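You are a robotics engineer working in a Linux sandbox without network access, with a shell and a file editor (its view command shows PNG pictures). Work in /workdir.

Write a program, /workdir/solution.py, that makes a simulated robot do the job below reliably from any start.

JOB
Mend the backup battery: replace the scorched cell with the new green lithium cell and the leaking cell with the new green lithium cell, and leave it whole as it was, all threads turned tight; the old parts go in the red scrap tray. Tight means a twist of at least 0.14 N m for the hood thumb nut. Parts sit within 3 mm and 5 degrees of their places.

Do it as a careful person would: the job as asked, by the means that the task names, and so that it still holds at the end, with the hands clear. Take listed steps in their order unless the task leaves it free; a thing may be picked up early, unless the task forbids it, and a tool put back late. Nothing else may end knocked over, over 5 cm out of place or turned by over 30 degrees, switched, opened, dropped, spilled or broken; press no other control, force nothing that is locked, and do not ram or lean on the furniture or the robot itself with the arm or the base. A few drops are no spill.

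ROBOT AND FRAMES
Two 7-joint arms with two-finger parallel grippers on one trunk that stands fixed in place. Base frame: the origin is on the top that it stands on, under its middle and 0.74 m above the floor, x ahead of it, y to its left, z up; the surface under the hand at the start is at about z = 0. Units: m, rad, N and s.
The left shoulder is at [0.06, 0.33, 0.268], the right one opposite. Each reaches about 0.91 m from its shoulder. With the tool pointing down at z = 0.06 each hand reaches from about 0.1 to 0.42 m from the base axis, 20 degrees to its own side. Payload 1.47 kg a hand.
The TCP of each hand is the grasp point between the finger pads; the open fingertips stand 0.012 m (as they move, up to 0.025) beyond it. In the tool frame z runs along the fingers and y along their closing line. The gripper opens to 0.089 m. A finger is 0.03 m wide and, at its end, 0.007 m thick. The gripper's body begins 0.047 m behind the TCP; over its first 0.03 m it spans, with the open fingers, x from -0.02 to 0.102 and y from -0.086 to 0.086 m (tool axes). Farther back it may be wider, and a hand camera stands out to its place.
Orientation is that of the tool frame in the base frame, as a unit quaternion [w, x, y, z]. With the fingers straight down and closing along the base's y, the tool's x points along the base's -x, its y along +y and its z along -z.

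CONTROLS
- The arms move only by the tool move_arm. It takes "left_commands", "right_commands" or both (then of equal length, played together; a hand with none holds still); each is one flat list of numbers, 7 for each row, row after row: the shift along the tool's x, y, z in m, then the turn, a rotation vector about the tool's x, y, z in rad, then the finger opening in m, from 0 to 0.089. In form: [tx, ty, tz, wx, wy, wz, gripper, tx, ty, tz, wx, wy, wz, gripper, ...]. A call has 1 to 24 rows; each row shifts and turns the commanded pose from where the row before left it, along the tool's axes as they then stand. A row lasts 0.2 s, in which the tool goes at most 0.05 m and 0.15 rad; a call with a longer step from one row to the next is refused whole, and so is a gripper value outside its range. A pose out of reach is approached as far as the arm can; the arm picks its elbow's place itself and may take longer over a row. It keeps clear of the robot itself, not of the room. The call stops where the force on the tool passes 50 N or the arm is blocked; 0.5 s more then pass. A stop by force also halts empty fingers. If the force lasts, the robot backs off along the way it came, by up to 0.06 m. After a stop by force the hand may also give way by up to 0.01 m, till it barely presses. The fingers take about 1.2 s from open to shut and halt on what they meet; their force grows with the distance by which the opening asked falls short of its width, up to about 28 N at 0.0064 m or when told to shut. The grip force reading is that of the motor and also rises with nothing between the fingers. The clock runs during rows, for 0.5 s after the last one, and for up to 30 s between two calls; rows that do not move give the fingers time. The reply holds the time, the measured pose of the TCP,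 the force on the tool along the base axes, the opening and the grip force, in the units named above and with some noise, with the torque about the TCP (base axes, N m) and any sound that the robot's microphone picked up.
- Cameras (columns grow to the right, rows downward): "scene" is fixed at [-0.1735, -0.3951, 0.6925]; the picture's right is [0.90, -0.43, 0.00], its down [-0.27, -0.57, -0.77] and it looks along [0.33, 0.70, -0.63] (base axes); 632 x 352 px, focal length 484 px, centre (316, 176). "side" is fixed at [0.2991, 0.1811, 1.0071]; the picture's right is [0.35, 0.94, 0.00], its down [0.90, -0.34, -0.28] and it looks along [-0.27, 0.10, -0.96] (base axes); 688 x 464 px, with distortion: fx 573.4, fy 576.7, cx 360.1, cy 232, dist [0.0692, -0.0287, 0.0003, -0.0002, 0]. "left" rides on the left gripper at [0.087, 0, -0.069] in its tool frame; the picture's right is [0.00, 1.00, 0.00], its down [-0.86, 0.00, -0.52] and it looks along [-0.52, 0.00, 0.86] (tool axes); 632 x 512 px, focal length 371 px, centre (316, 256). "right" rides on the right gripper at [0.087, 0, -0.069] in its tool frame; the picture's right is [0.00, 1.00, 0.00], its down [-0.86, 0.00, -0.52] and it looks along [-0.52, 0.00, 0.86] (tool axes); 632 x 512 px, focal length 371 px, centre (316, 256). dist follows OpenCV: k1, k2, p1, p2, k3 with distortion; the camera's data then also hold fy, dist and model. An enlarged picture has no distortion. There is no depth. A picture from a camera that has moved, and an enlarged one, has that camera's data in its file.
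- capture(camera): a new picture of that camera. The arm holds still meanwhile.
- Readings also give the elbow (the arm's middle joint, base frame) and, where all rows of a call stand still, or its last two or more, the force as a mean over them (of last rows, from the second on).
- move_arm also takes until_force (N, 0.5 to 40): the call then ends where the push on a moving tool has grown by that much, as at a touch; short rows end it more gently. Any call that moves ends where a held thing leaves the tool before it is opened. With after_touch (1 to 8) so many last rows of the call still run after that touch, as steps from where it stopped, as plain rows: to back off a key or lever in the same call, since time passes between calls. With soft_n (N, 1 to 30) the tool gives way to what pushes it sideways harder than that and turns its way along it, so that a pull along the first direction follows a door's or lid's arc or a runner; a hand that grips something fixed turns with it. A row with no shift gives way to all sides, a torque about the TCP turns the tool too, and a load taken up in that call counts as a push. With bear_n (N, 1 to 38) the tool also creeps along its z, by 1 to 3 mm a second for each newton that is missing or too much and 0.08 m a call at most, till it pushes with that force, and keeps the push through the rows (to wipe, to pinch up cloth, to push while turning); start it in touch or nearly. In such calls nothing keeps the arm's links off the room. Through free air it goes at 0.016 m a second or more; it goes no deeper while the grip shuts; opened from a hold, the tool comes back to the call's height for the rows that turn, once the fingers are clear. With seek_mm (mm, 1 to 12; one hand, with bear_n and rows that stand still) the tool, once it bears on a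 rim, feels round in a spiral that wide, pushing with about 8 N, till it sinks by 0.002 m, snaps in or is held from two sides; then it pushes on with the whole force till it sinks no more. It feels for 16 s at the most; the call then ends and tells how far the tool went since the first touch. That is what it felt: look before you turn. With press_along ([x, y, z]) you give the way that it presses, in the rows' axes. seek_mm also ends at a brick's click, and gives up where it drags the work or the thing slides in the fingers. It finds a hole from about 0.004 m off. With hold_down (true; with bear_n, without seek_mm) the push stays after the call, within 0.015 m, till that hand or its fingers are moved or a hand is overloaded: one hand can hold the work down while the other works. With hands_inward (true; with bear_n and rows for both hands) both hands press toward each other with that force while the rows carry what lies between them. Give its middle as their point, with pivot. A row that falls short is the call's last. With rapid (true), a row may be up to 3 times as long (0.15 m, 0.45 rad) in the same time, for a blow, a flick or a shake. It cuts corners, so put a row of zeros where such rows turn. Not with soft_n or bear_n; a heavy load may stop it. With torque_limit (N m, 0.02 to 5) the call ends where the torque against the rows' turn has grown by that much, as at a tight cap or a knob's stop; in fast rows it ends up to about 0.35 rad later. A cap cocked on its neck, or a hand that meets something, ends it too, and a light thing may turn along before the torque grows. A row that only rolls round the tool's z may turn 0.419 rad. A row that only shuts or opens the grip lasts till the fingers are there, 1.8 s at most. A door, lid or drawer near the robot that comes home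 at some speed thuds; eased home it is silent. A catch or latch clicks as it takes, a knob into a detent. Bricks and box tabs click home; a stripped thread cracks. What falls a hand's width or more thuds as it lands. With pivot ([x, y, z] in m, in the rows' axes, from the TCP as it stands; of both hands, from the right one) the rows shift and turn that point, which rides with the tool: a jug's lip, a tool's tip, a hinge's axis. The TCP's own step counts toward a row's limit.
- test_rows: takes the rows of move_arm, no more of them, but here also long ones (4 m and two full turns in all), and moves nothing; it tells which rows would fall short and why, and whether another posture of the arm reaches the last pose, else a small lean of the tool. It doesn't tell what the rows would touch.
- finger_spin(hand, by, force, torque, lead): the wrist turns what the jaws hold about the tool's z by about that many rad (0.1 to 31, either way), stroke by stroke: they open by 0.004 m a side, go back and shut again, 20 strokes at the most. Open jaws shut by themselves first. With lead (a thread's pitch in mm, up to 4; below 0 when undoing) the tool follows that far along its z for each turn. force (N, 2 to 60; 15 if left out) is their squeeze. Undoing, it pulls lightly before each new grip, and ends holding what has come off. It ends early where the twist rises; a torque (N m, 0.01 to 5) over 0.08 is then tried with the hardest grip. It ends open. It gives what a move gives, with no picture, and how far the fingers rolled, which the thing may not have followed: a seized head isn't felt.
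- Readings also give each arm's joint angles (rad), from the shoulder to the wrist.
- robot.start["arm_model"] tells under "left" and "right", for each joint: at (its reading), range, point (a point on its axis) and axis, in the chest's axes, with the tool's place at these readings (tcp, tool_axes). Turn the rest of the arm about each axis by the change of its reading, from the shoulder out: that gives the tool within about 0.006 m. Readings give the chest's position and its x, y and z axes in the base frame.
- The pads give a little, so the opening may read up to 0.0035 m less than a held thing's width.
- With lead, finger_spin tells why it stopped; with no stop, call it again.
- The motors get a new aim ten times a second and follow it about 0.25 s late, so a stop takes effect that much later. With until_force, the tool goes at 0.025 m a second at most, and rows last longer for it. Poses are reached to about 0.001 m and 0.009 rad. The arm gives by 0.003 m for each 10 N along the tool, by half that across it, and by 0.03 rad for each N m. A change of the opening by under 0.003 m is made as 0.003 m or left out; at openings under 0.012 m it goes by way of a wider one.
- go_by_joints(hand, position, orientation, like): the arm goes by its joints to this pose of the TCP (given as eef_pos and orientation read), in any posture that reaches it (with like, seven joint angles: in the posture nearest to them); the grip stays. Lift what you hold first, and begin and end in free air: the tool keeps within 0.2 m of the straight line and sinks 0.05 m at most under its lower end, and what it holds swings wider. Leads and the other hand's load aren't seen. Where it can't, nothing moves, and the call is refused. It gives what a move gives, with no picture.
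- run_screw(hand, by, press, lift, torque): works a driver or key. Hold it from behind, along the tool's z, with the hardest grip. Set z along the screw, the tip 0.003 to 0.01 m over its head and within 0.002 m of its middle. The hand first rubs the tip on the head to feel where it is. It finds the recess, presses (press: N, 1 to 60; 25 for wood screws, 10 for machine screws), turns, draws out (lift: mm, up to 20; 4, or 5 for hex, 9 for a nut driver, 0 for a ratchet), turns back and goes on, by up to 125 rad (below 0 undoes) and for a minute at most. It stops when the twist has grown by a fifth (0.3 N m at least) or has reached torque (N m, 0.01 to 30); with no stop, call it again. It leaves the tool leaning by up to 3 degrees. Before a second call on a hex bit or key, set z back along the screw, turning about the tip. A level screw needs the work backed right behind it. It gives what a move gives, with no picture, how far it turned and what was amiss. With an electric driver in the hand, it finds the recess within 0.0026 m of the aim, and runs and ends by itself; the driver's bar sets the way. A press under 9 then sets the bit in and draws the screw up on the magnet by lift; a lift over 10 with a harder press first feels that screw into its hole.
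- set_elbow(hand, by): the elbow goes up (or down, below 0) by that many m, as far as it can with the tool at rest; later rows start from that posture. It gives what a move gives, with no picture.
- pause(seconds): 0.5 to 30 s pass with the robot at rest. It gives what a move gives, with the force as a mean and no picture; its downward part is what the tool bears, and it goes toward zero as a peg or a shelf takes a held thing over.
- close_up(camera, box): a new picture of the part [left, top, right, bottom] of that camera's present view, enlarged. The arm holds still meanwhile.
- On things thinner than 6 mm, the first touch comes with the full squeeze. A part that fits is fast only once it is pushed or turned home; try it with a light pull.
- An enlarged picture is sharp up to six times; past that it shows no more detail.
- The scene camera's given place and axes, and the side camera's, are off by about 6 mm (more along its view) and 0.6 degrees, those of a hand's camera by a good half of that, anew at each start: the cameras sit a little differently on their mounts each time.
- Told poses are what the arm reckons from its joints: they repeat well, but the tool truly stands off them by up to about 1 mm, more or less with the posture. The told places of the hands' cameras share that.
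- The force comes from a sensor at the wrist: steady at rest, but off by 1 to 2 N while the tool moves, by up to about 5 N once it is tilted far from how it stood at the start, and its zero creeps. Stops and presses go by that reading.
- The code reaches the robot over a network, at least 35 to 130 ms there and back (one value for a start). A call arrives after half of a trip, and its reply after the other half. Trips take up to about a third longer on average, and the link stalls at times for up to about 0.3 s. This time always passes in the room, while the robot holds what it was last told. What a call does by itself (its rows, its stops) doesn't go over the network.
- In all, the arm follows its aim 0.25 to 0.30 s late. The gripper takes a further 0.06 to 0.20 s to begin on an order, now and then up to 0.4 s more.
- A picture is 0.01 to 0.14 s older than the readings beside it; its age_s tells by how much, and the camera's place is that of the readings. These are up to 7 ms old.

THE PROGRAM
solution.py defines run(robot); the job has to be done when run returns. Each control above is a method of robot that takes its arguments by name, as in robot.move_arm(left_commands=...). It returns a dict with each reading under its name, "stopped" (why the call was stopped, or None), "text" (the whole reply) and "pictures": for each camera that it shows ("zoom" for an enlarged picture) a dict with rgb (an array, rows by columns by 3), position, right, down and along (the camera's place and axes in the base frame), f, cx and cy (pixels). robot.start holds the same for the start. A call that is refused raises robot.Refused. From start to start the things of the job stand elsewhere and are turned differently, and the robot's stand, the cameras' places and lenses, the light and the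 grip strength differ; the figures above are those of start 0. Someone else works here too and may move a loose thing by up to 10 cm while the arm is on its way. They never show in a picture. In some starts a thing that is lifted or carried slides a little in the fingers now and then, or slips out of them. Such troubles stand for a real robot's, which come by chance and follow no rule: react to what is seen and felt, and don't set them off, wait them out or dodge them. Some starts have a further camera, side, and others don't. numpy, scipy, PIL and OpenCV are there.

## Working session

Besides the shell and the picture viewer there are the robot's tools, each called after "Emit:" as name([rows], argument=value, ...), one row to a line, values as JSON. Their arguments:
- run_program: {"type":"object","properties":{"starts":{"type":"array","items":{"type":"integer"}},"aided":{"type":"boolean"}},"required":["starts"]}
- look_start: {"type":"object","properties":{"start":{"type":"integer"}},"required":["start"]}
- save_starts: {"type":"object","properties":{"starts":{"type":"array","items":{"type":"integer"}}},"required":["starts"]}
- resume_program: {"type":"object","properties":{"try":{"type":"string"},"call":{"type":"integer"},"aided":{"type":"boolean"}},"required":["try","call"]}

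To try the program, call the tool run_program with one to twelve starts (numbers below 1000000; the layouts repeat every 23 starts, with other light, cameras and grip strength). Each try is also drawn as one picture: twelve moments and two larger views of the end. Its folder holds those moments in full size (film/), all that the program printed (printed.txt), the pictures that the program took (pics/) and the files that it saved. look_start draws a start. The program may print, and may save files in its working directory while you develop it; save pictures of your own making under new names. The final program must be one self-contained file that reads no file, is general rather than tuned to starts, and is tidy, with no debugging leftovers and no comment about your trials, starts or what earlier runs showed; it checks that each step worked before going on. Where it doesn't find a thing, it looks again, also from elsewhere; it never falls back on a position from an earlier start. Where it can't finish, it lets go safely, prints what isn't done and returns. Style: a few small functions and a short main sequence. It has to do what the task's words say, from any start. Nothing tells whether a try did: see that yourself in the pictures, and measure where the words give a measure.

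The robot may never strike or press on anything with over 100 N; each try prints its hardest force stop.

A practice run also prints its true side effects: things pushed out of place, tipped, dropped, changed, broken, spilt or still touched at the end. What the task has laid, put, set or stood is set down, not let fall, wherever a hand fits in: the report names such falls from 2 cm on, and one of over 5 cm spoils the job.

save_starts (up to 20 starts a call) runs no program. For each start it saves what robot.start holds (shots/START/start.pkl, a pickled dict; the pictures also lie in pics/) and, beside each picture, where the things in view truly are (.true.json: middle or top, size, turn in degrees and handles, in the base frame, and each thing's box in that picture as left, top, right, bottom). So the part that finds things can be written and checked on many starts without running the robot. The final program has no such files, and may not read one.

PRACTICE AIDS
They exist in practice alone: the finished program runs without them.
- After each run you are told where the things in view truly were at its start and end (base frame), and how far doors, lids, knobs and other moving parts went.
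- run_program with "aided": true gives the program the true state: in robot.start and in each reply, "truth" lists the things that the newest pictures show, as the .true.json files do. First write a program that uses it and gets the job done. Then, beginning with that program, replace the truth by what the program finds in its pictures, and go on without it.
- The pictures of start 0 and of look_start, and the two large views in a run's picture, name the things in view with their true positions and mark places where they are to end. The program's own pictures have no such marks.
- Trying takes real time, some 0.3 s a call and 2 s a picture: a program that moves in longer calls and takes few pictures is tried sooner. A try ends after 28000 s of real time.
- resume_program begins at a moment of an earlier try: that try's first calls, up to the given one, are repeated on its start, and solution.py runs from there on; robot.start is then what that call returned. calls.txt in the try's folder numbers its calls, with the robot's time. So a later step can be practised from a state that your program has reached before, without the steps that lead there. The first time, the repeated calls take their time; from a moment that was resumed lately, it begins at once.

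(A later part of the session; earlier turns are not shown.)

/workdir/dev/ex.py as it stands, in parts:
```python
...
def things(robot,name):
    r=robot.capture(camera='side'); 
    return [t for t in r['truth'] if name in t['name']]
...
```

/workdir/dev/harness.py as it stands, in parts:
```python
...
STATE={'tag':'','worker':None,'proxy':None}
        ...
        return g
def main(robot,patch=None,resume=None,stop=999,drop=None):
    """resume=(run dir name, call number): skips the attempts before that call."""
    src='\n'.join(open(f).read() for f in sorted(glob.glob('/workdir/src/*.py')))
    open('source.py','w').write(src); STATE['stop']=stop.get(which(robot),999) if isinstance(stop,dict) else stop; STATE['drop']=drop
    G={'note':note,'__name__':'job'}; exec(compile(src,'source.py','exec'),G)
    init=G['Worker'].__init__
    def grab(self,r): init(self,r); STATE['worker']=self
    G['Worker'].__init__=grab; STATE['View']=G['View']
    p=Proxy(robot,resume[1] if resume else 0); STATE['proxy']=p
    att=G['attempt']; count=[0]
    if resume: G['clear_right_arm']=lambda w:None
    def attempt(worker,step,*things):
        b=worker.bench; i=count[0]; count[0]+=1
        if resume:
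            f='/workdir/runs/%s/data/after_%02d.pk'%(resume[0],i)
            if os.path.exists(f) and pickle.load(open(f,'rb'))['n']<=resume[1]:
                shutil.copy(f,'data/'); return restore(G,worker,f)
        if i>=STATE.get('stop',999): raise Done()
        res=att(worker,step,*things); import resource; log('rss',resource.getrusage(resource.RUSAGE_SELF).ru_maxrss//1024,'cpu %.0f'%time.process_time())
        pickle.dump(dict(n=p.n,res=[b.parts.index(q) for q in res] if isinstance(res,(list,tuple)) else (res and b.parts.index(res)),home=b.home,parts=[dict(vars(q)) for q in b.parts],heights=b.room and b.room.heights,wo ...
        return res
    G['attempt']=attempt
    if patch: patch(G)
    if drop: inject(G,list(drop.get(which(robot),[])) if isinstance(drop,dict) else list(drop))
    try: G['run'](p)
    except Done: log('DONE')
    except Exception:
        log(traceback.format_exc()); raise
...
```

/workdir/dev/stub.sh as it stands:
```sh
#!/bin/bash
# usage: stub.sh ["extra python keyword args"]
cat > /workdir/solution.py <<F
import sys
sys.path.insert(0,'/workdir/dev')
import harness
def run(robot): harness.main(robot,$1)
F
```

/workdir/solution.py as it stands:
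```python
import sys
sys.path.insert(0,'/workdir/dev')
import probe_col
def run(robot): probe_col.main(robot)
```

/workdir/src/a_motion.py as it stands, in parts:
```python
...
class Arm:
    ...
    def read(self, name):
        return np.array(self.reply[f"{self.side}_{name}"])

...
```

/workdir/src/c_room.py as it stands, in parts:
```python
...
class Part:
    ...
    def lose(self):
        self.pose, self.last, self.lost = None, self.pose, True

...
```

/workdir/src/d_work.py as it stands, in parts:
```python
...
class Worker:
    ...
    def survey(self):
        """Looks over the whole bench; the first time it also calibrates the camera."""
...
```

```bash
cd /workdir && cat src/d_work.py
```

```text
SURVEY = [(0.25, 0.52, -70), (0.30, 0.28, -90), (0.28, 0.05, -110), (0.30, -0.15, -180), (0.40, 0.02, -180),
          (0.45, 0.26, -180), (0.36, 0.50, -180), (0.29, 0.36, -260), (0.28, 0.12, -270), (0.26, -0.12, -270)]
PAD, SPARE, EYE = 0.014, 0.016, np.array([0.087, 0, -0.069])
# Grips of a lying cell or nut: the hand's yaw against its top end, the tilt, the distance from that end and an offset.
RAISING_GRIPS = {"cell": [(0, -0.96, 0.025, 0), (np.pi, 0.44, 0.025, 0), (0, -0.84, 0.015, 0), (np.pi, 0.44, 0.013, 0)],
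                 "nut": [(0, -0.96, 0.0045, 0), (np.pi, 0.44, 0.0045, -0.008)]}


def lying_grasp(part, pose, yaw, tilt, along, offset, roll=0.0):
    tool = tool_pose(apply(pose, np.array([0, 0, -along])), np.arctan2(pose[1, 2], pose[0, 2]) + yaw, tilt)
    return part.tool_at(pose, inv(tool @ shift(offset, 0, -PAD)) @ pose @ turn(z=roll))


def lying_grasps(part, pose):
    """Grasps from which a round part can be stood up; then those that only bring it to a better place."""
    def strain(tool):
        off_middle, too_near = radius(tool[:3, 3], part.middle(pose)[:2]), max(0, 0.22 - radius(wrist(tool)))
        return tool[2, 2] + 5 * (off_middle + too_near) + 0.03 * awkwardness(tool) + abs(tool[2, 1])

    alongs, offsets = (np.arange(0.002, 0.065, 0.0075), [0]) if part.cell else ([0.0045], (0, 0.006, -0.006, 0.012, -0.012))
    sides = itertools.product((0, np.pi), (0, 0.13, -0.13, 0.28, -0.28, 0.44, -0.5), alongs, offsets, (0, 0.18, -0.18))
    ends = itertools.product((np.pi / 2, -np.pi / 2), (0, 0.14, -0.14, 0.28, -0.28, 0.44, -0.6, -0.8, -0.96), [-part.centre[2]], (0, 0.01, -0.01))
    raising, sides, ends = ([lying_grasp(part, pose, *grip) for grip in grips] for grips in (RAISING_GRIPS[part.shape], sides, ends))
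    return raising + sorted(sides, key=strain) + sorted(ends, key=strain)


def grasps(part, pose):
    """Tool poses that hold the part at that pose, the plainest first."""
    if part.round and abs(pose[2, 2]) < 0.97:
        return lying_grasps(part, pose)
    top, edge = pose @ shift(z=part.hold), 0.02 if part.kind == "battery" else 0.006
    ways = [(0, 0), (0, 1), (0, -1), (0.26, 0), (0.52, 0), (0.52, 1), (-0.52, -1), (-0.26, 0), (0.13, 0), (-0.13, 0)]
    if part.kind == "nut":
        ways += [*itertools.product((0, 0.13, -0.13), (2, -2)), (0.26, 2), (-0.26, -2), (0.52, 2)]
    if pose[2, 2] < 0:
        ways, top = [(-0.96, 0), (0.44, -1.3)] * part.round + ways, pose @ shift(z=max(part.low[2], -0.012)) @ turn(x=np.pi)
    groups = [spins(top, 24 if part.round and not (part.cell and part.mounted) else 2)]
    if part.kind == "board" and pose[2, 2] > 0:
        groups += [spins(top @ other, 2) for other in (shift(z=0.002) @ turn(z=np.pi / 2), shift(STUD), shift(-STUD))]
    elif part.entry and not part.round:
        groups += [spins(top @ shift(along), 2) for along in (0.035, -0.035, 0.07, -0.07)]
    return [part.tool_at(pose, inv(tool) @ pose) for frames in groups for tilt, off in ways
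            for tool in sorted((frame @ tool_pose((0, 0, 0), 0, tilt) @ shift(off * edge, 0, -PAD) for frame in frames), key=awkwardness)]


class Worker:
    """The left arm with its camera, at work on the bench."""

    def __init__(self, robot):
        self.robot, self.arm, self.right, self.bench = robot, Arm(robot, "left"), Arm(robot, "right"), Bench()
        self.held = self.grip = self.wood = self.free_force = None
        self.margin, self.beyond_reach = 0.004, []

    def load(self):
        return apply(self.grip, self.held.body) if self.held else np.zeros((0, 3))

    def hand(self):
        """Points on the hand, with the room that it needs to let go."""
        return hand_points(self.held.span(self.grip) + SPARE if self.held else self.arm.opening)

    def lack(self, poses):
        """How much higher the hand and its load have to be to pass at each of these poses; tall things are passed closely."""
        wide, close = (self.bench.overlap(np.vstack([self.hand(), self.load()]), poses, margin, self.held) for margin in (0.024, 0.008))
        return np.maximum(0, np.where(wide < Room.TALL, wide, close) + 0.012)

    def has_room(self, poses, part, margin):
        """Whether the hand fits at each of these poses, where the fingers may be round that part."""
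        return (awkwardness(poses) < MOST_ROLL) & (self.bench.overlap(self.hand(), poses, margin, part) <= 0)

    def path(self, goal, part=None):
        """A clear way to the goal, or None; a load is carried as low as can be."""
        failed = any(abs(goal - pose).max() < 0.02 for pose in self.beyond_reach)
        if failed or not self.has_room(goal[None], part or self.held, self.margin)[0]:
            return None
        low, high = sorted((self.arm.aim[2, 3], goal[2, 3]))
        for height in [low] * (self.held is not None and high - low > 0.02) + [high]:
            level = route(self.arm.aim, goal, height)[:-1]
            poses = [shift(z=lift) @ pose for lift, pose in zip(maximum_filter1d(self.lack(level), 3), level)] + [goal]
            if max(pose[2, 3] for pose in poses) < 0.45 and self.arm.reaches(poses):
                return poses
        return None

    def check_hold(self):
        if self.arm.read("gripper_width") < 0.006:
            raise Trouble(f"the {self.held.kind} has left the fingers")

    def follow(self, poses, pace=None, **limits):
        stop = self.arm.move(poses, pace or (0.02 if self.held else 0.045), **limits)
        if self.held:
            self.bench.update(self.held, self.arm.pose() @ self.grip)
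            self.check_hold()
        if stop == "out of reach":
            self.beyond_reach.append(poses[-1])
        if stop:
            raise Trouble(f"the arm stopped: {stop.split(';')[0]}")
        if len(poses) > 1:
            self.arm.straighten()

    def rise(self, height):
        self.follow([shift(z=height) @ self.arm.aim], pace=0.01, until_force=12)

    def approach(self, goal, part=None):
        poses = self.path(goal, part)
        if poses is None:
            raise Trouble("there is no clear way down")
        self.follow(poses[:-1])

    def descend(self, goal, part=None):
        self.approach(goal, part)
        if radius(goal[:3, 3]) < 0.195 and goal[2, 3] < 0.1 and goal[2, 2] < -0.99:
            self.arm.swing_aside()
        self.follow([goal], pace=0.01, until_force=4)
        self.free_force = self.arm.felt()
        note("   arrived", to_step(inv(goal) @ self.arm.pose()) * 1000)

    def picture(self, *hidden):
        hidden = [apply(self.arm.pose(), points) for points in [*finger_boxes(self.arm.read("gripper_width")), *hidden] if len(points)]
        return self.robot.capture(camera="left")["pictures"]["left"], hidden

    def view(self, *hidden):
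        picture, hidden = self.picture(*hidden)
        return View(picture, self.wood, hidden)

    def views_from(self, spots, count):
        views = []
        for spot in spots:
            poses = self.path(spot) if len(views) < count else None
            if poses:
                self.follow(poses)
                views.append(self.view(self.load()))
        return views

    def hidden(self, part, spot):
        """The share of a part that the fingers and their load would hide from the camera there."""
        rays = [points - EYE for points in (apply(inv(spot) @ part.pose, self.bench.marks(part)[:, :3]),
                                            np.vstack([*finger_boxes(self.arm.read("gripper_width")), self.load()]))]
        sights, blocked = (ray / norm(ray, axis=1, keepdims=True) for ray in rays)
        return np.mean((sights @ blocked.T).max(1) > np.cos(0.035))

    def locate(self, part, goal):
        """Looks at a part from two low places beside the goal and refines its pose."""
        asides = (0.09, 0.13, 0.06) if self.held and not self.held.round else (0.05, 0.1, 0.01)
        level = [goal @ shift(y=side * aside) for aside in asides for side in (1, -1)]
        if part.fallen():
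            level = sorted(spins(tool_pose(part.middle(part.pose) + (0, 0, 0.02), 0), 5), key=awkwardness)[:4] + level
        spots = [(shift(z=lift + more) @ spot, lift + more + 0.045 * (i // 2)) for more in (0, 0.06)
                 for i, (spot, lift) in enumerate(zip(level, np.maximum(0.04, self.lack(level))))]
        spots.sort(key=lambda spot: spot[1] + 0.25 * self.hidden(part, spot[0]))
        views = self.views_from([spot for spot, _ in spots], 2 + (len(level) > 6))
        self.bench.check(part, views)
        return views

    def survey(self):
        """Looks over the whole bench; the first time it also calibrates the camera."""
        self.arm.fingers(WIDE)
        self.arm.unfold()
        pictures = []
        for x, y, yaw in SURVEY + rng.uniform(-1, 1, (len(SURVEY), 3)) * (0.015, 0.015, 10):
            poses = route(self.arm.aim, tool_pose((x, y, HIGH), np.radians(yaw)), max(HIGH, self.arm.aim[2, 3]))
            if self.arm.reaches(poses):
                self.follow(poses)
                pictures.append(self.picture())
        self.wood = wood_colour([picture for picture, _ in pictures])
        views = [View(picture, self.wood, hidden) for picture, hidden in pictures]
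        if not View.calibrated:
            self.bench.take_stock(views, [self.bench.battery])
            nuts = sorted((nut.pose[:3, 3] for nut in self.bench.nuts), key=radius, reverse=True)
            views += self.views_from([tool_pose((*nut[:2], z), bearing(nut) - roll * np.pi / 2) for nut in nuts
                                      for z, roll in ((0.22, 3), (0.22, 2), (0.22, 1), (0.14, 1), (0.14, 2), (0.14, 3))], 6)
            self.bench.update(self.bench.battery, calibrate(views, nuts))
            self.bench.check(self.bench.battery, views[-3:])
        self.bench.take_stock(views, self.bench.parts)

    def choose(self, part, wanted=lambda tool: True):
        """The first grasp of a part that is in reach, with the fingers set for it, narrowly if need be; or None."""
        if part.pose is None:
            raise Trouble(f"the {part.kind} is not to be seen")
        for (spare, self.margin), tool in itertools.product(((SPARE, 0.004), (SPARE / 2, 0.0)), grasps(part, part.pose)):
            self.arm.opening = part.span(inv(tool) @ part.pose) + spare
            if wanted(tool) and self.path(tool, part):
                self.arm.fingers(self.arm.opening)
                return tool
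        return None

    def shut_on(self, part):
        if not -0.004 < self.arm.fingers(0.0) - part.span(inv(self.arm.aim) @ part.pose) < 0.002:
            part.lost = True
            raise Trouble(f"the fingers missed the {part.kind}")

    def take(self, part):
        """Shuts the fingers, which centres the part between them, and lifts it clear."""
        self.shut_on(part)
        self.held, self.grip = part, inv(self.arm.pose()) @ part.pose
        if abs(self.grip[1, 2]) < 0.7:
            askew, step = np.arctan2(-self.grip[1, 0], self.grip[1, 1]), np.pi if part.round else np.pi / 2
            self.grip = self.grip @ turn(z=askew - step * round(askew / step))
        self.grip[1, 3] -= part.middle(self.grip)[1]
        if part.mounted:
            self.draw_out()
        else:
            self.rise(0.012)

    def draw_out(self):
        """Lifts the held part off the battery, unless it proves to be fast there."""
        part, low = self.held, self.arm.aim
        part.mounted = False
        self.rise(0.012 + part.entry)
        if (self.free_force - self.arm.felt())[2] > 2.5:
            self.follow([low], pace=0.002)
            self.held, part.mounted = None, True
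            raise Trouble(f"the {part.kind} is fast on the battery")

    def reach(self, part, tool):
        """Brings the open fingers round a part and looks whether it is still there."""
        self.descend(tool, part)
        view, sight = self.view(), np.linspace(apply(tool, EYE), part.pose[:3, 3], 30)
        quality = fit(self.bench.marks(part), [view], part.pose, part.spread(part.pose, 0.002, 0.001, 0.02))[1]
        note("   between", quality)
        in_view = part.mounted or not part.fallen() and self.bench.overlap(sight, [np.eye(4)], 0.004, part)[0] <= 0
        if quality < 0.3 and in_view:
            raise Trouble(f"the {part.kind} is not between the fingers")
        return view

    def pick(self, part, wanted=lambda tool: True):
        def grasp():
            tool = self.choose(part, wanted)
            if tool is None:
                raise OutOfReach(f"the {part.kind} is out of reach")
            return tool

        views = self.locate(part, grasp())
        views.append(self.reach(part, grasp()))
        if part.fallen() and part.kind == "nut":
            axis = part.pose[:3, 2]
            self.bench.check(part, views)
            if axis @ part.pose[:3, 2] < 0:
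                self.rise(0.04)
                self.reach(part, grasp())
        self.take(part)

    def check_grip(self):
        """Looks whether the held part has slid along or down in the fingers, and allows for it."""
        tool, views, marks = self.arm.pose(), [self.view()], self.bench.marks(self.held)
        axes = abs(self.grip[:3, :3]).T
        fits = [fit(marks, views, tool @ self.grip, np.r_[axes @ (along, 0.0008, down), axes @ (0, 0.01, 0.005)], 1500)
                for along, down in ((0.0015, 0.0015), (0.01 + self.held.high[0] / 2, 0.0015), (0.0015, 0.02))]
        pose, quality = max(fits, key=lambda found: found[1])
        note("   grip", self.held.kind, fits[0][1], quality, tool[:3, :3].T @ (pose - tool @ self.grip)[:3, 3] * 1000)
        slid = quality > max(fits[0][1] + 0.05, 0.3)
        if slid:
            self.grip = inv(tool) @ pose
            note("   SLID")
        return slid

    def lower(self, z, force):
        """Goes straight down towards that height until a touch; returns how far above it the hand is."""
        stop = self.arm.move([shift(z=z - 0.01 - self.arm.aim[2, 3]) @ self.arm.aim], pace=0.002, until_force=force)
        self.check_hold()
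        note("   lower", bool(stop), (self.arm.pose()[2, 3] - z) * 1000)
        return self.arm.pose()[2, 3] - z

    def let_go(self, rise=0.04):
        part, self.held = self.held, None
        self.arm.fingers(part.span(self.grip) + SPARE)
        self.rise(rise)

    def put(self, goal, seated=False):
        """Lowers the held part to the goal, feeling its way into a seat, lets go and looks at it."""
        part, tool = self.held, self.held.tool_at(goal, self.grip)
        self.descend(shift(z=0.006 + (part.entry if seated else 0.006)) @ tool)
        short = self.lower(tool[2, 3], 4)
        for feel in (False, True, False, True):
            if seated and short > 0.0045:
                if feel:
                    self.arm.send([np.zeros(6)] * 3, 1.0, bear_n=5, seek_mm=3, press_along=(-self.arm.aim[2, :3]).tolist())
                short = self.lower(tool[2, 3], 6)
        if short > (0.0045 if seated else 0.02 if part.lost else 0.009):
            if seated:
                self.draw_out()
            raise Trouble(f"the {part.kind} does not go down")
        landed = goal.copy()
        landed[:2, 3] = (self.arm.pose() @ self.grip)[:2, 3]
        self.bench.update(part, landed)
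        part.mounted = seated
        self.let_go()
        if seated:
            self.locate(part, tool)
        else:
            self.bench.check(part, [self.view()])

    def options(self, goals, grips, margin):
        """Goals for the held part that are in reach with each of these grips; of the later ones few are tried."""
        goals = np.reshape(goals, (-1, 4, 4))
        for grip in grips:
            goals = goals[self.has_room(self.held.tool_at(goals, grip), self.held, margin)]
        picks = {int(len(goals) ** power) - 1 for power in np.linspace(0, 1, 40)}
        return (goal for i, goal in enumerate(goals)
                if i in picks and all(self.path(self.held.tool_at(goal, grip)) for grip in grips))

    def reachable(self, *choices, margin=0.004):
        """The first goal in reach, if need be from higher up. A choice holds goals, and grips that are to follow."""
        for _ in range(2):
            for goals, *later in choices:
                for goal in self.options(goals, [self.grip, *later], margin):
                    return goal
            self.arm.unfold()
        raise Trouble(f"there is no place for the {self.held.kind}")

    def park(self, wanted=lambda goal: True):
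        """Sets the held part down on a free spot: upright, or else so that it can be turned further next."""
        part = self.held
        self.check_grip()
        choices = [[list(filter(wanted, self.bench.free_poses(part, part.upright, self.grip)))]]
        for rest in [part.lying] * part.round + [part.flipped] * (not part.cell):
            for rest, way in itertools.product(spins(rest, 2), RAISING_GRIPS.get(part.shape, [])[:2] or [None]):
                later = inv(lying_grasp(part, rest, *way)) @ rest if way else self.grip
                goals = self.bench.free_poses(part, rest, self.grip)
                choices.append([[goal for goal in goals if radius(wrist(goal @ inv(later))) > 0.26], later])
        goal = self.reachable(*choices, margin=0.012)
        self.approach(part.tool_at(goal, self.grip))
        self.check_grip()
        self.put(goal)
```

```bash
cd /workdir && cat src/e_job.py
```

```text
def stroke(worker, nut):
    """The widest clear stroke round a nut, as the tool's pose at its start and the angle to turn."""
    point, step = nut.pose[:3, 3] + (0, 0, nut.hold + PAD), np.pi / 12
    poses = {k: tool_pose(point, bearing(point) - k * step) for k in range(3, 22)}
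    clear = {k for k, pose in poses.items() if worker.bench.overlap(worker.hand(), [pose], 0.008, nut)[0] <= 0}
    spans = [range(low, low + count + 1) for count in (12, 10, 8, 6, 4)
             for low in sorted(clear, key=lambda low: abs(low + count / 2 - 12))]
    for span in filter(clear.issuperset, spans):
        way = worker.path(poses[span[0]], nut)
        if way and worker.arm.reaches(way + [poses[k] for k in span[2::2]]):
            return poses[span[0]], (len(span) - 1) * step
    raise Trouble("there is no room to turn the nut")


def reach_nut(worker, nut):
    """Brings the open fingers round a nut, at the start of a stroke; returns that pose and the stroke's angle."""
    worker.arm.fingers(nut.width + SPARE)
    worker.locate(nut, stroke(worker, nut)[0])
    start, angle = stroke(worker, nut)
    worker.reach(nut, start)
    return start, angle


def wind_to(worker, nut, start, angle):
    """Opens the fingers and rolls them to that angle of the stroke, at the nut's present height."""
    arm = worker.arm
    arm.fingers(nut.width + 0.01)
    roll(worker, wrist_roll(start) + angle - wrist_roll(arm.aim))
    goal = start @ turn(z=angle)
    goal[2, 3] = nut.pose[2, 3] + nut.hold + PAD
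    worker.follow([goal])


def roll(worker, angle, **limit):
    """Rolls the wrist; tells whether the torque limit ended it."""
    count = int(abs(angle) / 0.4) + 1
    stop = worker.arm.send([np.r_[np.zeros(5), angle / count]] * count, **limit)
    if stop and "torque grew" not in stop:
        raise Trouble(f"the wrist stopped: {stop}")
    return bool(stop)


def advance(nut, angle):
    """Follows the nut along its thread."""
    rise = np.clip(nut.seat[2, 3] - angle * PITCH / (2 * np.pi), NUT_TOP, NUT_TOP + THREAD) - nut.seat[2, 3]
    nut.seat, nut.pose = shift(z=rise) @ nut.seat, shift(z=rise) @ nut.pose


def unscrew(worker, nut):
    start, angle = reach_nut(worker, nut)
    turns = (NUT_TOP + THREAD - nut.seat[2, 3]) / PITCH + 1.2
    for _ in range(int(turns * 2 * np.pi / angle) + 1):
        wind_to(worker, nut, start, angle)
        worker.shut_on(nut)
        roll(worker, -angle)
        advance(nut, -angle)
    wind_to(worker, nut, start, angle / 2)
    worker.take(nut)


def pull_tight(worker, nut, start, angle, wanted):
    """Turns the nut on in small steps; tells whether two in a row met the wanted twist."""
    wind_to(worker, nut, start, 0)
    empty, twists = worker.arm.felt()[5], [0, 0]
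    worker.shut_on(nut)
    while min(twists[-2:]) < wanted and 0.075 * (len(twists) - 2) < min(angle, 1.5):
        roll(worker, 0.075)
        twists.append(worker.arm.read("ft_torque")[2] - empty)
    note("   twists", np.array(twists[2:]))
    return min(twists[-2:]) >= wanted


def tighten(worker, nut):
    start, angle = reach_nut(worker, nut)
    wanted, tight = 0.22, False
    for _ in range(int(10 * 2 * np.pi / angle)):
        wind_to(worker, nut, start, 0)
        worker.shut_on(nut)
        seated = roll(worker, angle, torque_limit=0.12)
        advance(nut, wrist_roll(worker.arm.aim) - wrist_roll(start))
        if seated:
            tight, wanted = pull_tight(worker, nut, start, angle, wanted), max(0.18, wanted - 0.01)
        if tight:
            break
    worker.arm.fingers(nut.width + SPARE)
    worker.rise(0.04)
    if not tight:
        raise Trouble("the nut does not get tight")
    nut.seat[2, 3] = NUT_TOP
    worker.locate(nut, start)
    if not worker.bench.seated(nut):
        raise Trouble("the nut is not down")


def turn_over(worker):
    """Lets the right hand roll the held hood or board right side up, and takes it back by its top."""
    part, right = worker.held, worker.right
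    goal = max(spins(shift(0.3, 0.27, 0.3) @ turn(z=np.pi / 2) @ part.flipped, 2), key=lambda goal: (goal @ inv(worker.grip))[1, 0])
    worker.approach(goal @ inv(worker.grip))
    worker.follow([goal @ inv(worker.grip)])
    worker.check_grip()
    part.pose, rest, joints = worker.arm.pose() @ worker.grip, right.aim, right.read("joint angles")
    end = tool_pose(apply(part.pose, np.array([0, 0, -0.008 * (part.kind == "hood")])) - (0, part.high[0], 0), -np.pi / 2, -np.pi / 2)
    way = [end @ shift(z=-0.06), end, end @ turn(z=np.pi / 2), end @ turn(z=np.pi)]
    if not right.reaches(way):
        way[2] = end @ turn(z=-np.pi / 2)
    try:
        if not right.reaches(way) or right.move(way[:2], until_force=10) or right.fingers(0.0) < 0.03:
            raise Trouble(f"the right hand cannot take the {part.kind}")
        worker.let_go(0.07)
        right.move(way[2:])
        rolled = right.pose() @ inv(end) @ part.pose
        part.pose = fit(part.marks, [worker.view()], rolled, (0.008, 0.005, 0.008, 0.2, 0.1, 0.1), 2000)[0]
        note("   rolled", to_step(inv(rolled) @ part.pose) * 1000)
        worker.arm.fingers(part.width + SPARE)
        worker.follow([max(grasps(part, part.pose)[:2], key=lambda tool: tool[1, 0])], until_force=5)
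        worker.shut_on(part)
    finally:
        right.fingers(WIDE)
        right.move([right.aim @ shift(z=-0.08)])
        right.take_posture(rest, joints)
    worker.take(part)


def ways_out(worker, part):
    """Level steps over free bench that bring a part to where the hand has room for it, the roomiest first."""
    body, heights, tools = apply(part.pose, part.body), worker.bench.heights(part, 0.004), np.array(grasps(part, part.pose)[::5])
    steps = np.vstack([circle(length, count=16 if part.round else 4)[:, :3] for length in (0.025, 0.05, 0.08)])
    steps = apply(turn(z=yaw_of(part.pose)), steps)
    swept = body + np.linspace(0 * steps, steps, 6)[:, :, None]
    blocked = (heights[worker.bench.room.cells(swept)] > body[:, 2].min() + 0.004).sum(2)
    steps = steps[blocked.max(0) <= blocked[0] + 0.005 * len(body)]
    worker.arm.opening = part.width + SPARE
    room = np.array([worker.has_room(shift(*step) @ tools, part, 0.004).mean() * rng.uniform(0.8, 1) for step in steps])
    return [steps[i] for i in np.argsort(-room) if room[i] > 0 and body[:, 2].max() < 0.045]


def fingertip_ways(part, step):
    """Tool poses along a push from behind the part, or along a roll under the fingertips; and which of the two it is."""
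    middle, ahead = part.middle(part.pose), step / norm(step)
    behind = ahead * (((apply(part.pose, part.body) - middle) @ ahead).min() - 0.02)
    lines = [(np.linspace(behind, behind + step + 0.012 * ahead, 5), False)]
    if part.round and abs(part.pose[2, 2]) < 0.3 and abs(part.pose[:3, 2] @ ahead) < 0.4:
        lines.append((np.linspace(0, 0.04 * ahead, 5) + (0, 0, 0.008 + part.width / 2), True))
    yaws = np.arctan2(step[1], step[0]) + np.arange(8) * np.pi / 4
    for (line, rolls), tilt, yaw in itertools.product(lines, (0, 0.28, -0.28, 0.5, -0.5, -0.9), yaws):
        yield np.array([tool_pose(middle + place, yaw, tilt) @ shift(z=-finger_reach(0)) for place in line]), rolls


def nudge(worker, part):
    """Gets a low part out of a tight spot with the shut fingertips."""
    arm, steps = worker.arm, ways_out(worker, part)
    worker.rise(0.03)
    arm.fingers(0.0)
    for way, rolls in (found for step in steps for found in fingertip_ways(part, step)):
        path = worker.has_room(way, part, 0.002).all() and worker.path(way[0], part)
        if path and arm.reaches(path + [shift(z=-0.012 * rolls) @ way[0], way[-1]]):
            worker.descend(way[0], part)
            press = {"bear_n": 4, "press_along": (-arm.aim[2, :3]).tolist()} if rolls else {"until_force": 3}
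            arm.send([np.zeros(6)] * 6 * rolls, 1.0, **press)
            arm.move([way[-1] @ inv(way[0]) @ arm.aim], 0.004, 1.0, **press)
            worker.rise(0.04)
            part.lose()
            return worker.survey()
    raise OutOfReach(f"the {part.kind} is out of reach")


def set_aside(worker, part):
    try:
        worker.pick(part)
    except OutOfReach:
        return nudge(worker, part)
    if not part.round and worker.grip[2, 2] > 0:
        turn_over(worker)
    worker.park()


def stand_ready(worker, part):
    """Sees to it that a loose part stands upright where the hand can take it from straight above."""
    def plain(tool):
        return worker.margin > 0 and tool[2, 2] < -0.999 and part.pose[2, 2] > 0.999 and radius(tool[:3, 3], part.pose[:2, 3]) < 0.008

    for _ in range(10):
        if part.mounted or worker.choose(part, plain) is not None:
            return
        set_aside(worker, part)
    raise OutOfReach(f"the {part.kind} cannot be stood up")


def stand_up_spares(worker):
    """Prepares the new cells while the bench is still empty, as far as they are in reach."""
    for cell in sorted(worker.bench.spares, key=lambda cell: worker.choose(cell) is None) * 2:
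        with contextlib.suppress(OutOfReach):
            stand_ready(worker, cell)


def next_spare(bench):
    """The new cell to go in next: one that stands ready, if there is one."""
    return min((cell for cell in bench.spares if cell.seat is None), key=lambda cell: cell.pose is None or cell.pose[2, 2] < 0.7)


def take_off(worker, part):
    if part.kind == "nut" and part.mounted:
        make_room(worker)
        unscrew(worker, part)
        worker.park()
    else:
        set_aside(worker, part)
    stand_ready(worker, part)


def mount(worker, part):
    battery = worker.bench.battery
    if part.mounted:
        worker.locate(part, grasps(part, part.pose)[0])
        if part.kind == "nut" or worker.bench.seated(part):
            return
    stand_ready(worker, part)
    worker.pick(part, lambda tool: part.pose[2, 2] > 0.999
                and (part.round or worker.path(battery.pose @ part.seat @ inv(part.pose) @ tool, battery)))
    seats = spins(part.seat, {"nut": 12, "new cell": 2}.get(part.kind, 1))
    goal = worker.reachable([sorted((battery.pose @ seat for seat in seats), key=lambda goal: awkwardness(goal @ inv(worker.grip)))])
    seat = inv(battery.pose) @ goal
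    worker.locate(battery, goal @ inv(worker.grip))
    if worker.check_grip() and part.round:
        raise Trouble(f"the {part.kind} has slid in the fingers")
    worker.put(battery.pose @ seat, seated=True)
    if not worker.bench.seated(part):
        raise Trouble(f"the {part.kind} is not in its seat")


def scrap(worker, cell):
    bench, tray = worker.bench, worker.bench.tray

    def scrapped():
        return cell.pose is not None and tray.covers(cell.middle(cell.pose) * (1, 1, 0.3))

    def place():
        heights = bench.heights(cell, 0.016)
        spots = apply(tray.pose, np.array([(0, 0.025, 0), (0, -0.025, 0), (0.02, 0, 0), (-0.02, 0, 0)]))
        goals = [goal for spot in sorted(spots, key=radius) if heights[bench.room.cells(spot)] < 0.01
                 for goal in spins(shift(*spot[:2], 0.004) @ cell.upright, 12)]
        return worker.reachable([sorted(goals, key=lambda goal: awkwardness(goal @ inv(worker.grip)) // 0.6)])

    if tray.pose is None:
        raise Trouble("the tray is not to be seen")
    if not scrapped():
        stand_ready(worker, cell)
        worker.pick(cell)
        worker.locate(tray, place() @ inv(worker.grip))
        worker.check_grip()
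        worker.put(place())
        bench.check(cell, worker.locate(tray, worker.arm.aim))
    if not scrapped():
        raise Trouble("the old cell is not in the tray")


def find_bad_cells(worker):
    """The scorched and the leaking cell: their rings are black and rust-coloured instead of white."""
    battery, cells = worker.bench.battery, worker.bench.cells
    worker.arm.fingers(WIDE)
    frames = sorted(spins(battery.pose, 2), key=awkwardness)
    views = worker.views_from([frame @ tool_pose((0.02, y, z), 0) for z in (0.18, 0.24) for frame in frames for y in (0.03, -0.03)], 2)
    worker.bench.check(battery, views)
    rings = [np.vstack([view.sample(apply(cell.pose, circle(0.0054)[:, :3])) for view in views]) for cell in cells]
    if max(np.isnan(ring).mean() for ring in rings) > 0.6:
        raise Trouble("not all cells are in view")
    red, yellow, light = np.nanmedian(rings, 1).T
    note("rings", red + yellow, light, np.isnan(rings).mean((1, 2)))
    rusty = red + yellow > 0.7
    order = [i for i in np.argsort(light) if not rusty[i]]
    if len(order) != 3 or light[order[1]] - light[order[0]] < 0.5:
        raise Trouble("the bad cells cannot be told from the good ones")
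    return cells[order[0]], cells[rusty.argmax()]


def cramped(pose, margin):
    nuts = apply(pose, np.array([(-STUD, 0, 0), (STUD, 0, 0)]))
    return radius(nuts).min() < 0.17 + margin or radius(nuts, MAST).min() < 0.125 + margin


def make_room(worker):
    """Moves the whole battery out a little if it stands too near the robot for the hand to turn the nuts."""
    bench, battery = worker.bench, worker.bench.battery
    if all(nut.mounted for nut in bench.nuts) and cramped(battery.pose, 0):
        worker.pick(battery)
        if bench.home is None:
            bench.home = battery.pose @ shift(z=-battery.pose[2, 3])
        worker.park(lambda goal: not cramped(goal, 0.015) and goal[:3, 0] @ bench.home[:3, 0] > 0.85)


def put_back(worker):
    battery, home = worker.bench.battery, worker.bench.home
    if home is not None and norm(battery.pose[:2, 3] - home[:2, 3]) > 0.015:
        worker.pick(battery, lambda tool: worker.path(home @ inv(battery.pose) @ tool, battery))
        worker.approach(home @ inv(worker.grip))
        worker.check_grip()
        worker.put(home)


def free_hand(worker):
    """Sets down what the hand still holds, and lifts the open fingers clear."""
    if worker.held and worker.arm.fingers(0.0) > 0.006:
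        worker.bench.room.stamp(apply(worker.arm.pose(), worker.load()) * (1, 1, 0.5), worker.bench.room.heights)
        worker.rise(0.035)
        worker.park()
    else:
        if worker.held:
            worker.held.lose()
        worker.held = None
        worker.arm.fingers(min(WIDE, worker.arm.read("gripper_width") + SPARE))
        worker.rise(0.04)


def attempt(worker, step, *things):
    """Does a step; after a mishap it takes stock and tries again."""
    what = " ".join([step.__name__.replace("_", " "), *(thing.kind for thing in things if isinstance(thing, Part))])
    for count in range(8):
        note("=====", what, count, tag=what)
        try:
            if count:
                free_hand(worker)
                worker.survey()
            return step(worker, *things)
        except Exception as trouble:
            print(f"{what}: {trouble}")
            note("TROUBLE", trouble, "" if isinstance(trouble, Trouble) else __import__("traceback").format_exc())
    raise Trouble(what)


def clear_right_arm(worker):
    arm = worker.right
    arm.move([shift(z=0.36 - arm.aim[2, 3]) @ arm.aim, tool_pose((0.36, -0.2, 0.36), -0.6), tool_pose((0.32, -0.42, 0.36), -1.57)])


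def mend(worker):
    bench = worker.bench
    clear_right_arm(worker)
    attempt(worker, Worker.survey)
    attempt(worker, stand_up_spares)
    for part in (*bench.nuts, bench.hood, bench.board):
        attempt(worker, take_off, part)
    for old in attempt(worker, find_bad_cells):
        attempt(worker, scrap, old)
        new = next_spare(bench)
        new.seat, old.seat = old.seat, None
        attempt(worker, mount, new)
    for part in (bench.board, bench.hood):
        attempt(worker, mount, part)
    for nut in bench.nuts:
        attempt(worker, mount, nut)
        attempt(worker, tighten, nut)
    attempt(worker, put_back)


def run(robot):
    worker = Worker(robot)
    try:
        mend(worker)
        print("The battery is mended.")
    except Trouble as trouble:
        print(f"Not done: '{trouble}' and the steps after it.")
        with contextlib.suppress(Trouble, robot.Refused):
            free_hand(worker)
        if worker.held:
            worker.arm.move([shift(z=-0.3) @ worker.arm.aim], pace=0.005, until_force=4)
            worker.arm.fingers(worker.held.span(worker.grip) + SPARE)
    worker.arm.move([shift(z=HIGH - worker.arm.aim[2, 3]) @ worker.arm.aim])
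```

```bash
cd /workdir && grep -n "=====\|TROUBLE" runs/044_start132/log.txt | head -40 | cut -c1-140; ls runs/044_start132/data/after_* ; dev/stub.sh "resume=('044_start132',566),stop=6"; cat solution.py; ls runs | tail -8; cat dev/brief.sh dev/trouble.sh
```

```text
2:===== survey 0 @1
61:===== stand up spares 0 @59
83:TROUBLE the new cell is not between the fingers 
84:===== stand up spares 1 @83
243:===== take off nut 0 @246
356:===== take off nut 0 @359
508:===== take off hood 0 @511
543:===== take off board 0 @544
564:TROUBLE the board has left the fingers 
565:===== take off board 1 @566
649:TROUBLE the fingers missed the board 
650:===== take off board 2 @640
705:TROUBLE the board is out of reach 
706:===== take off board 3 @679
756:TROUBLE the board is out of reach 
757:===== take off board 4 @719
807:TROUBLE the board is out of reach 
808:===== take off board 5 @759
857:TROUBLE the board is out of reach 
858:===== take off board 6 @798
907:TROUBLE the board is out of reach 
908:===== take off board 7 @837
958:TROUBLE the board is out of reach 
runs/044_start132/data/after_00.pk
runs/044_start132/data/after_01.pk
runs/044_start132/data/after_02.pk
runs/044_start132/data/after_03.pk
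runs/044_start132/data/after_04.pk
import sys
sys.path.insert(0,'/workdir/dev')
import harness
def run(robot): harness.main(robot,resume=('044_start132',566),stop=6)
044_start130
044_start131
044_start132
044_start133
044_start134
044_start137
045_start137
046_start0
#!/bin/bash
grep -v -E '^#[0-9]+ ([0-9/]+ (move|set_)|capture)' "$1/log.txt" | cut -c1-${2:-150}
#!/bin/bash
# context of each trouble: RUN [lines before] [how many] [width]
grep -v -E '^#[0-9]+ (capture|[0-9/]+ set_)' /workdir/runs/$1/log.txt | sed 's/ J \[[^]]*\]//; s/stopped in row/row/; s/(left hand): //' | grep -m ${3:-99} -B ${2:-3} TROUBLE | cut -c1-${4:-170}
```

Emit:
resume_program(try="044_start132", call=566, aided=true)

```text
start 132: the program ran to its end; ended at 1252 s after 271 calls; force stops 0; side effects: none; picture: runs/047_start132/film.png
truly, at the start (base frame, m): backup battery base middle [0.288, 0.159, 0.054], turned -91.0 degrees; green lithium cell middle [0.289, 0.204, 0.043], turned -91.0 degrees; green lithium cell middle [0.192, 0.228, 0.009], turned 118.0 degrees; green lithium cell middle [0.288, 0.144, 0.043], turned -91.0 degrees; green lithium cell middle [0.241, 0.288, 0.009], turned 16.0 degrees; red contact board middle [0.288, 0.159, 0.083], turned -91.0 degrees; grey battery hood middle [0.288, 0.159, 0.082], turned -91.0 degrees; hood thumb nut middle [0.289, 0.233, 0.1], turned -91.0 degrees; hood thumb nut middle [0.287, 0.085, 0.1], turned -91.0 degrees; scorched cell middle [0.288, 0.174, 0.043], turned -91.0 degrees; leaking cell middle [0.287, 0.114, 0.043], turned -91.0 degrees; red scrap tray top [0.135, -0.041, 0.004], turned -176.0 degrees; battery leaflet middle [0.438, 0.059, 0.133], turned -90.0 degrees; blue cloth middle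 [0.43, 0.425, 0.022], its own corners [[0.35, 0.465, 0.009], [0.375, 0.435, 0.001], [0.477, 0.326, 0.001], [0.423, 0.507, 0.006]], 21% lying open; six pole terminal middle [0.192, 0.194, 0.011], turned -95.0 degrees; new cell holder middle [0.209, 0.365, 0.01], turned -74.0 degrees
truly, at the end (base frame, m): backup battery base middle [0.289, 0.159, 0.054], turned -91.0 degrees; green lithium cell middle [0.29, 0.203, 0.043], turned -91.0 degrees; green lithium cell middle [0.203, 0.079, 0.033], turned -172.0 degrees; green lithium cell middle [0.289, 0.143, 0.043], turned -91.0 degrees; green lithium cell middle [0.296, 0.401, 0.033], turned -2.0 degrees; red contact board middle [0.231, 0.237, 0.01], turned -91.0 degrees; grey battery hood middle [0.138, 0.111, 0.012], turned -158.0 degrees; hood thumb nut middle [0.331, 0.341, 0.007], turned -142.0 degrees; hood thumb nut middle [0.248, 0.005, 0.007], turned 69.0 degrees; scorched cell middle [0.289, 0.173, 0.043], turned -91.0 degrees; leaking cell middle [0.289, 0.114, 0.043], turned -91.0 degrees; red scrap tray top [0.135, -0.041, 0.004], turned -176.0 degrees; folded teal t-shirt middle [0.293, -0.511, 0.031], turned -89.0 degrees; folded teal t-shirt middle [0.302, -0.506, 0.01], turned -91.0 degrees; red scrap tray middle [0.135, -0.041, 0.014], turned 4.0 degrees; relay box middle [0.228, -0.298, 0.013], turned -90.0 degrees
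take off board: the battery is not where it was
take off board: the battery is not to be seen
take off board: the battery is not to be seen
take off board: the battery is not to be seen
take off board: the battery is not to be seen
take off board: the battery is not to be seen
take off board: the battery is not to be seen
take off board: the battery is not to be seen
Not done: 'take off board' and the steps after it.
```

```bash
cd /workdir && dev/brief.sh runs/047_start132 200 | head -60
```

```text
===== take off board 0 @566
confirm battery 0.187 [-0.13 0.17 -0.88] [0.2899 0.1581 -0.0005] 89.380
TROUBLE the battery is not where it was 
===== take off board 1 @574
in seat? hood 0.166 [-0.22 5.97 6.00]
in seat? nut 0.085 [-0.22 -0.63 -6.00]
in seat? nut 0.087 [-1.95 -5.23 -6.00]
confirm battery 0.281 [-0.03 0.69 -0.73] [0.2900 0.1586 -0.0004] 89.425
confirm tray 0.773 [-0.1390 0.0826 0.1405] [0.1345 -0.0416 0.0262] -175.232
confirm holder 0.648 [-0.0772 0.2648 0.1812] [0.2102 0.3648 0.0178] -73.807
confirm hood 0.780 [-1.06 -1.00 -0.32] [0.1397 0.1103 0.0232] 21.683
confirm nut 0.687 [0.2831 0.1900 -0.1549] [0.2489 0.0045 0.0133] 110.215
confirm nut 0.698 [-0.1404 -0.1082 -0.3984] [0.3328 0.3402 0.0131] 164.718
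confirm new cell 0.462 [-0.44 -1.27 0.17] [0.2038 0.0785 0.0650] 53.218
confirm new cell 0.522 [1.62 1.33 -0.01] [0.2974 0.4008 0.0649] -119.207
find battery (275 187 51 up1.0: 0.13) (246 225 50 up1.0: 0.12) (277 158 51 up1.0: 0.12) (275 158 51 up1.0: 0.12) (248 230 65 up1.0: 0.12) (249 244 54 up1.0: 0.12) (245 199 50 up1.0: 0.12) (237 275 51 
find battery (119 -21 52 up1.0: 0.22) (100 -7 51 up1.0: 0.21) (122 -0 51 up1.0: 0.21) (98 -21 52 up1.0: 0.21) (123 0 52 up1.0: 0.21) (93 -27 51 up1.0: 0.21) (277 158 50 up1.0: 0.20) (118 4 50 up1.0: 0
TROUBLE the battery is not to be seen 
===== take off board 2 @610
confirm tray 0.782 [-0.0240 0.0628 -0.4797] [0.1345 -0.0415 0.0257] -175.391
confirm holder 0.648 [0.0016 -0.0780 -0.1444] [0.2102 0.3648 0.0177] -73.381
confirm hood 0.784 [-0.0227 -0.1969 0.0661] [0.1397 0.1101 0.0232] 21.821
confirm nut 0.664 [-0.0510 -0.2138 -0.2283] [0.2489 0.0043 0.0131] 110.215
confirm nut 0.697 [0.1176 -0.0121 0.0404] [0.3329 0.3402 0.0131] 164.718
confirm new cell 0.479 [-0.0184 -0.0954 -0.2509] [0.2038 0.0784 0.0648] 53.218
confirm new cell 0.509 [0.0276 -0.0149 -0.1275] [0.2974 0.4008 0.0648] -119.207
find battery (246 232 51 up1.0: 0.13) (280 188 51 up1.0: 0.13) (280 188 50 up1.0: 0.13) (248 247 54 up1.0: 0.12) (247 206 51 up1.0: 0.12) (241 284 51 up1.0: 0.12) (271 229 51 up1.0: 0.11) (249 186 63 
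find battery (121 -21 51 up1.0: 0.23) (122 -21 51 up1.0: 0.23) (122 -18 52 up1.0: 0.23) (124 -18 52 up1.0: 0.23) (100 -11 51 up1.0: 0.22) (100 -16 50 up1.0: 0.21) (123 -6 70 up1.0: 0.21) (134 -12 65 u
TROUBLE the battery is not to be seen 
===== take off board 3 @649
confirm tray 0.795 [0.0781 -0.0531 0.2865] [0.1346 -0.0416 0.0260] -175.497
confirm holder 0.657 [0.0974 0.2293 -0.3288] [0.2103 0.3650 0.0173] -73.545
confirm hood 0.778 [0.1399 0.2355 -0.0907] [0.1398 0.1103 0.0232] 21.768
confirm nut 0.652 [-0.0073 0.1528 0.2236] [0.2489 0.0044 0.0133] 110.215
confirm nut 0.698 [-0.0005 0.1673 -0.0749] [0.3329 0.3403 0.0131] 164.718
confirm new cell 0.468 [0.0444 0.1556 0.2074] [0.2039 0.0785 0.0650] 53.218
confirm new cell 0.506 [-0.0210 0.1971 -0.0916] [0.2974 0.4010 0.0647] -119.207
find battery (247 231 53 up1.0: 0.13) (246 231 52 up1.0: 0.13) (281 188 51 up1.0: 0.13) (248 202 51 up1.0: 0.12) (242 256 51 up1.0: 0.12) (247 197 50 up1.0: 0.12) (237 283 50 up1.0: 0.11) (249 180 51 
find battery (290 158 53 up1.0: 0.24) (109 -14 51 up1.0: 0.23) (109 -14 51 up1.0: 0.23) (114 -17 52 up1.0: 0.23) (114 -16 52 up1.0: 0.23) (114 -16 52 up1.0: 0.23) (123 -17 53 up1.0: 0.23) (121 -8 67 u
TROUBLE the battery is not to be seen 
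===== take off board 4 @686
confirm tray 0.779 [-0.1215 0.0548 0.0036] [0.1345 -0.0415 0.0260] -175.405
confirm holder 0.653 [0.0374 -0.3057 0.5587] [0.2103 0.3647 0.0179] -73.624
confirm hood 0.778 [-0.1085 -0.0550 -0.1418] [0.1397 0.1103 0.0230] 21.754
confirm nut 0.664 [0.1067 -0.0316 -0.0438] [0.2490 0.0044 0.0133] 110.215
confirm nut 0.697 [0.0440 -0.0237 0.0078] [0.3329 0.3403 0.0131] 164.718
confirm new cell 0.471 [0.0661 -0.0387 -0.0176] [0.2039 0.0785 0.0650] 53.218
confirm new cell 0.516 [0.0517 -0.1719 -0.1666] [0.2974 0.4008 0.0645] -119.207
find battery (275 188 51 up1.0: 0.13) (275 157 50 up1.0: 0.13) (247 229 54 up1.0: 0.13) (245 200 50 up1.0: 0.12) (245 200 50 up1.0: 0.12) (245 183 51 up1.0: 0.12) (246 245 56 up1.0: 0.12) (275 209 52 
find battery (121 -20 51 up1.0: 0.23) (100 -11 50 up1.0: 0.22) (123 -18 52 up1.0: 0.22) (123 -17 54 up1.0: 0.22) (105 -18 53 up1.0: 0.21) (100 -4 52 up1.0: 0.21) (122 -3 51 up1.0: 0.21) (275 157 50 up
TROUBLE the battery is not to be seen 
===== take off board 5 @724
confirm tray 0.782 [0.4126 0.0224 0.2393] [0.1349 -0.0415 0.0263] -175.536
confirm holder 0.650 [-0.1126 0.1526 -0.3043] [0.2102 0.3648 0.0176] -73.598
confirm hood 0.781 [0.1924 -0.0413 0.2205] [0.1399 0.1102 0.0232] 21.753
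confirm nut 0.671 [0.0177 0.0207 -0.0333] [0.2490 0.0044 0.0133] 110.215
confirm nut 0.701 [-0.1130 -0.1424 0.0631] [0.3328 0.3402 0.0131] 164.718
confirm new cell 0.460 [0.0597 -0.0750 0.0798] [0.2040 0.0784 0.0651] 53.218
confirm new cell 0.501 [-0.0429 -0.0892 0.1530] [0.2974 0.4007 0.0647] -119.207
find battery (247 234 51 up1.0: 0.13) (281 187 50 up1.0: 0.12) (281 187 51 up1.0: 0.12) (281 188 50 up1.0: 0.12) (247 200 51 up1.0: 0.12) (248 186 63 up1.0: 0.11) (274 213 51 up1.0: 0.11) (269 233 51 
```

View /workdir/runs/047_start132/film.png

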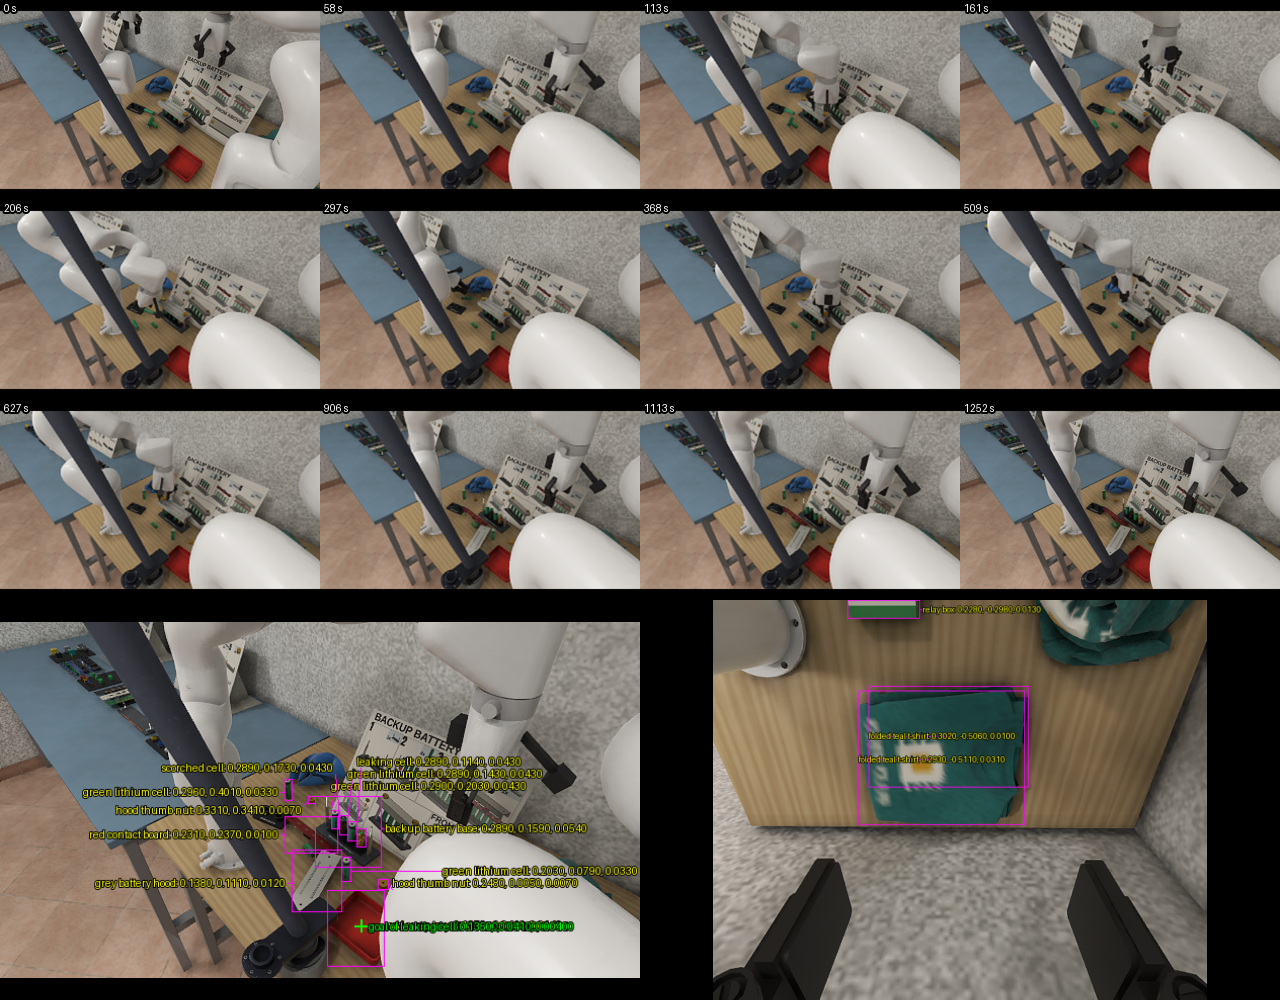

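```bash
cd /workdir && python3 - <<'E'
s=open('dev/harness.py').read()
s=s.replace("def main(robot,patch=None,resume=None,stop=999,drop=None):","def main(robot,patch=None,resume=None,stop=999,drop=None,lose=None):")
s=s.replace("""        res=att(worker,step,*things); import""","""        if resume and lose and not STATE.get('lost'):
            STATE['lost']=1; q=things[0]; q.mounted=False; q.lose(); worker.survey()
        res=att(worker,step,*things); import""")
open('dev/harness.py','w').write(s)
E
dev/stub.sh "resume=('044_start132',566),stop=6,lose=1"
```

```text
(no output)
```

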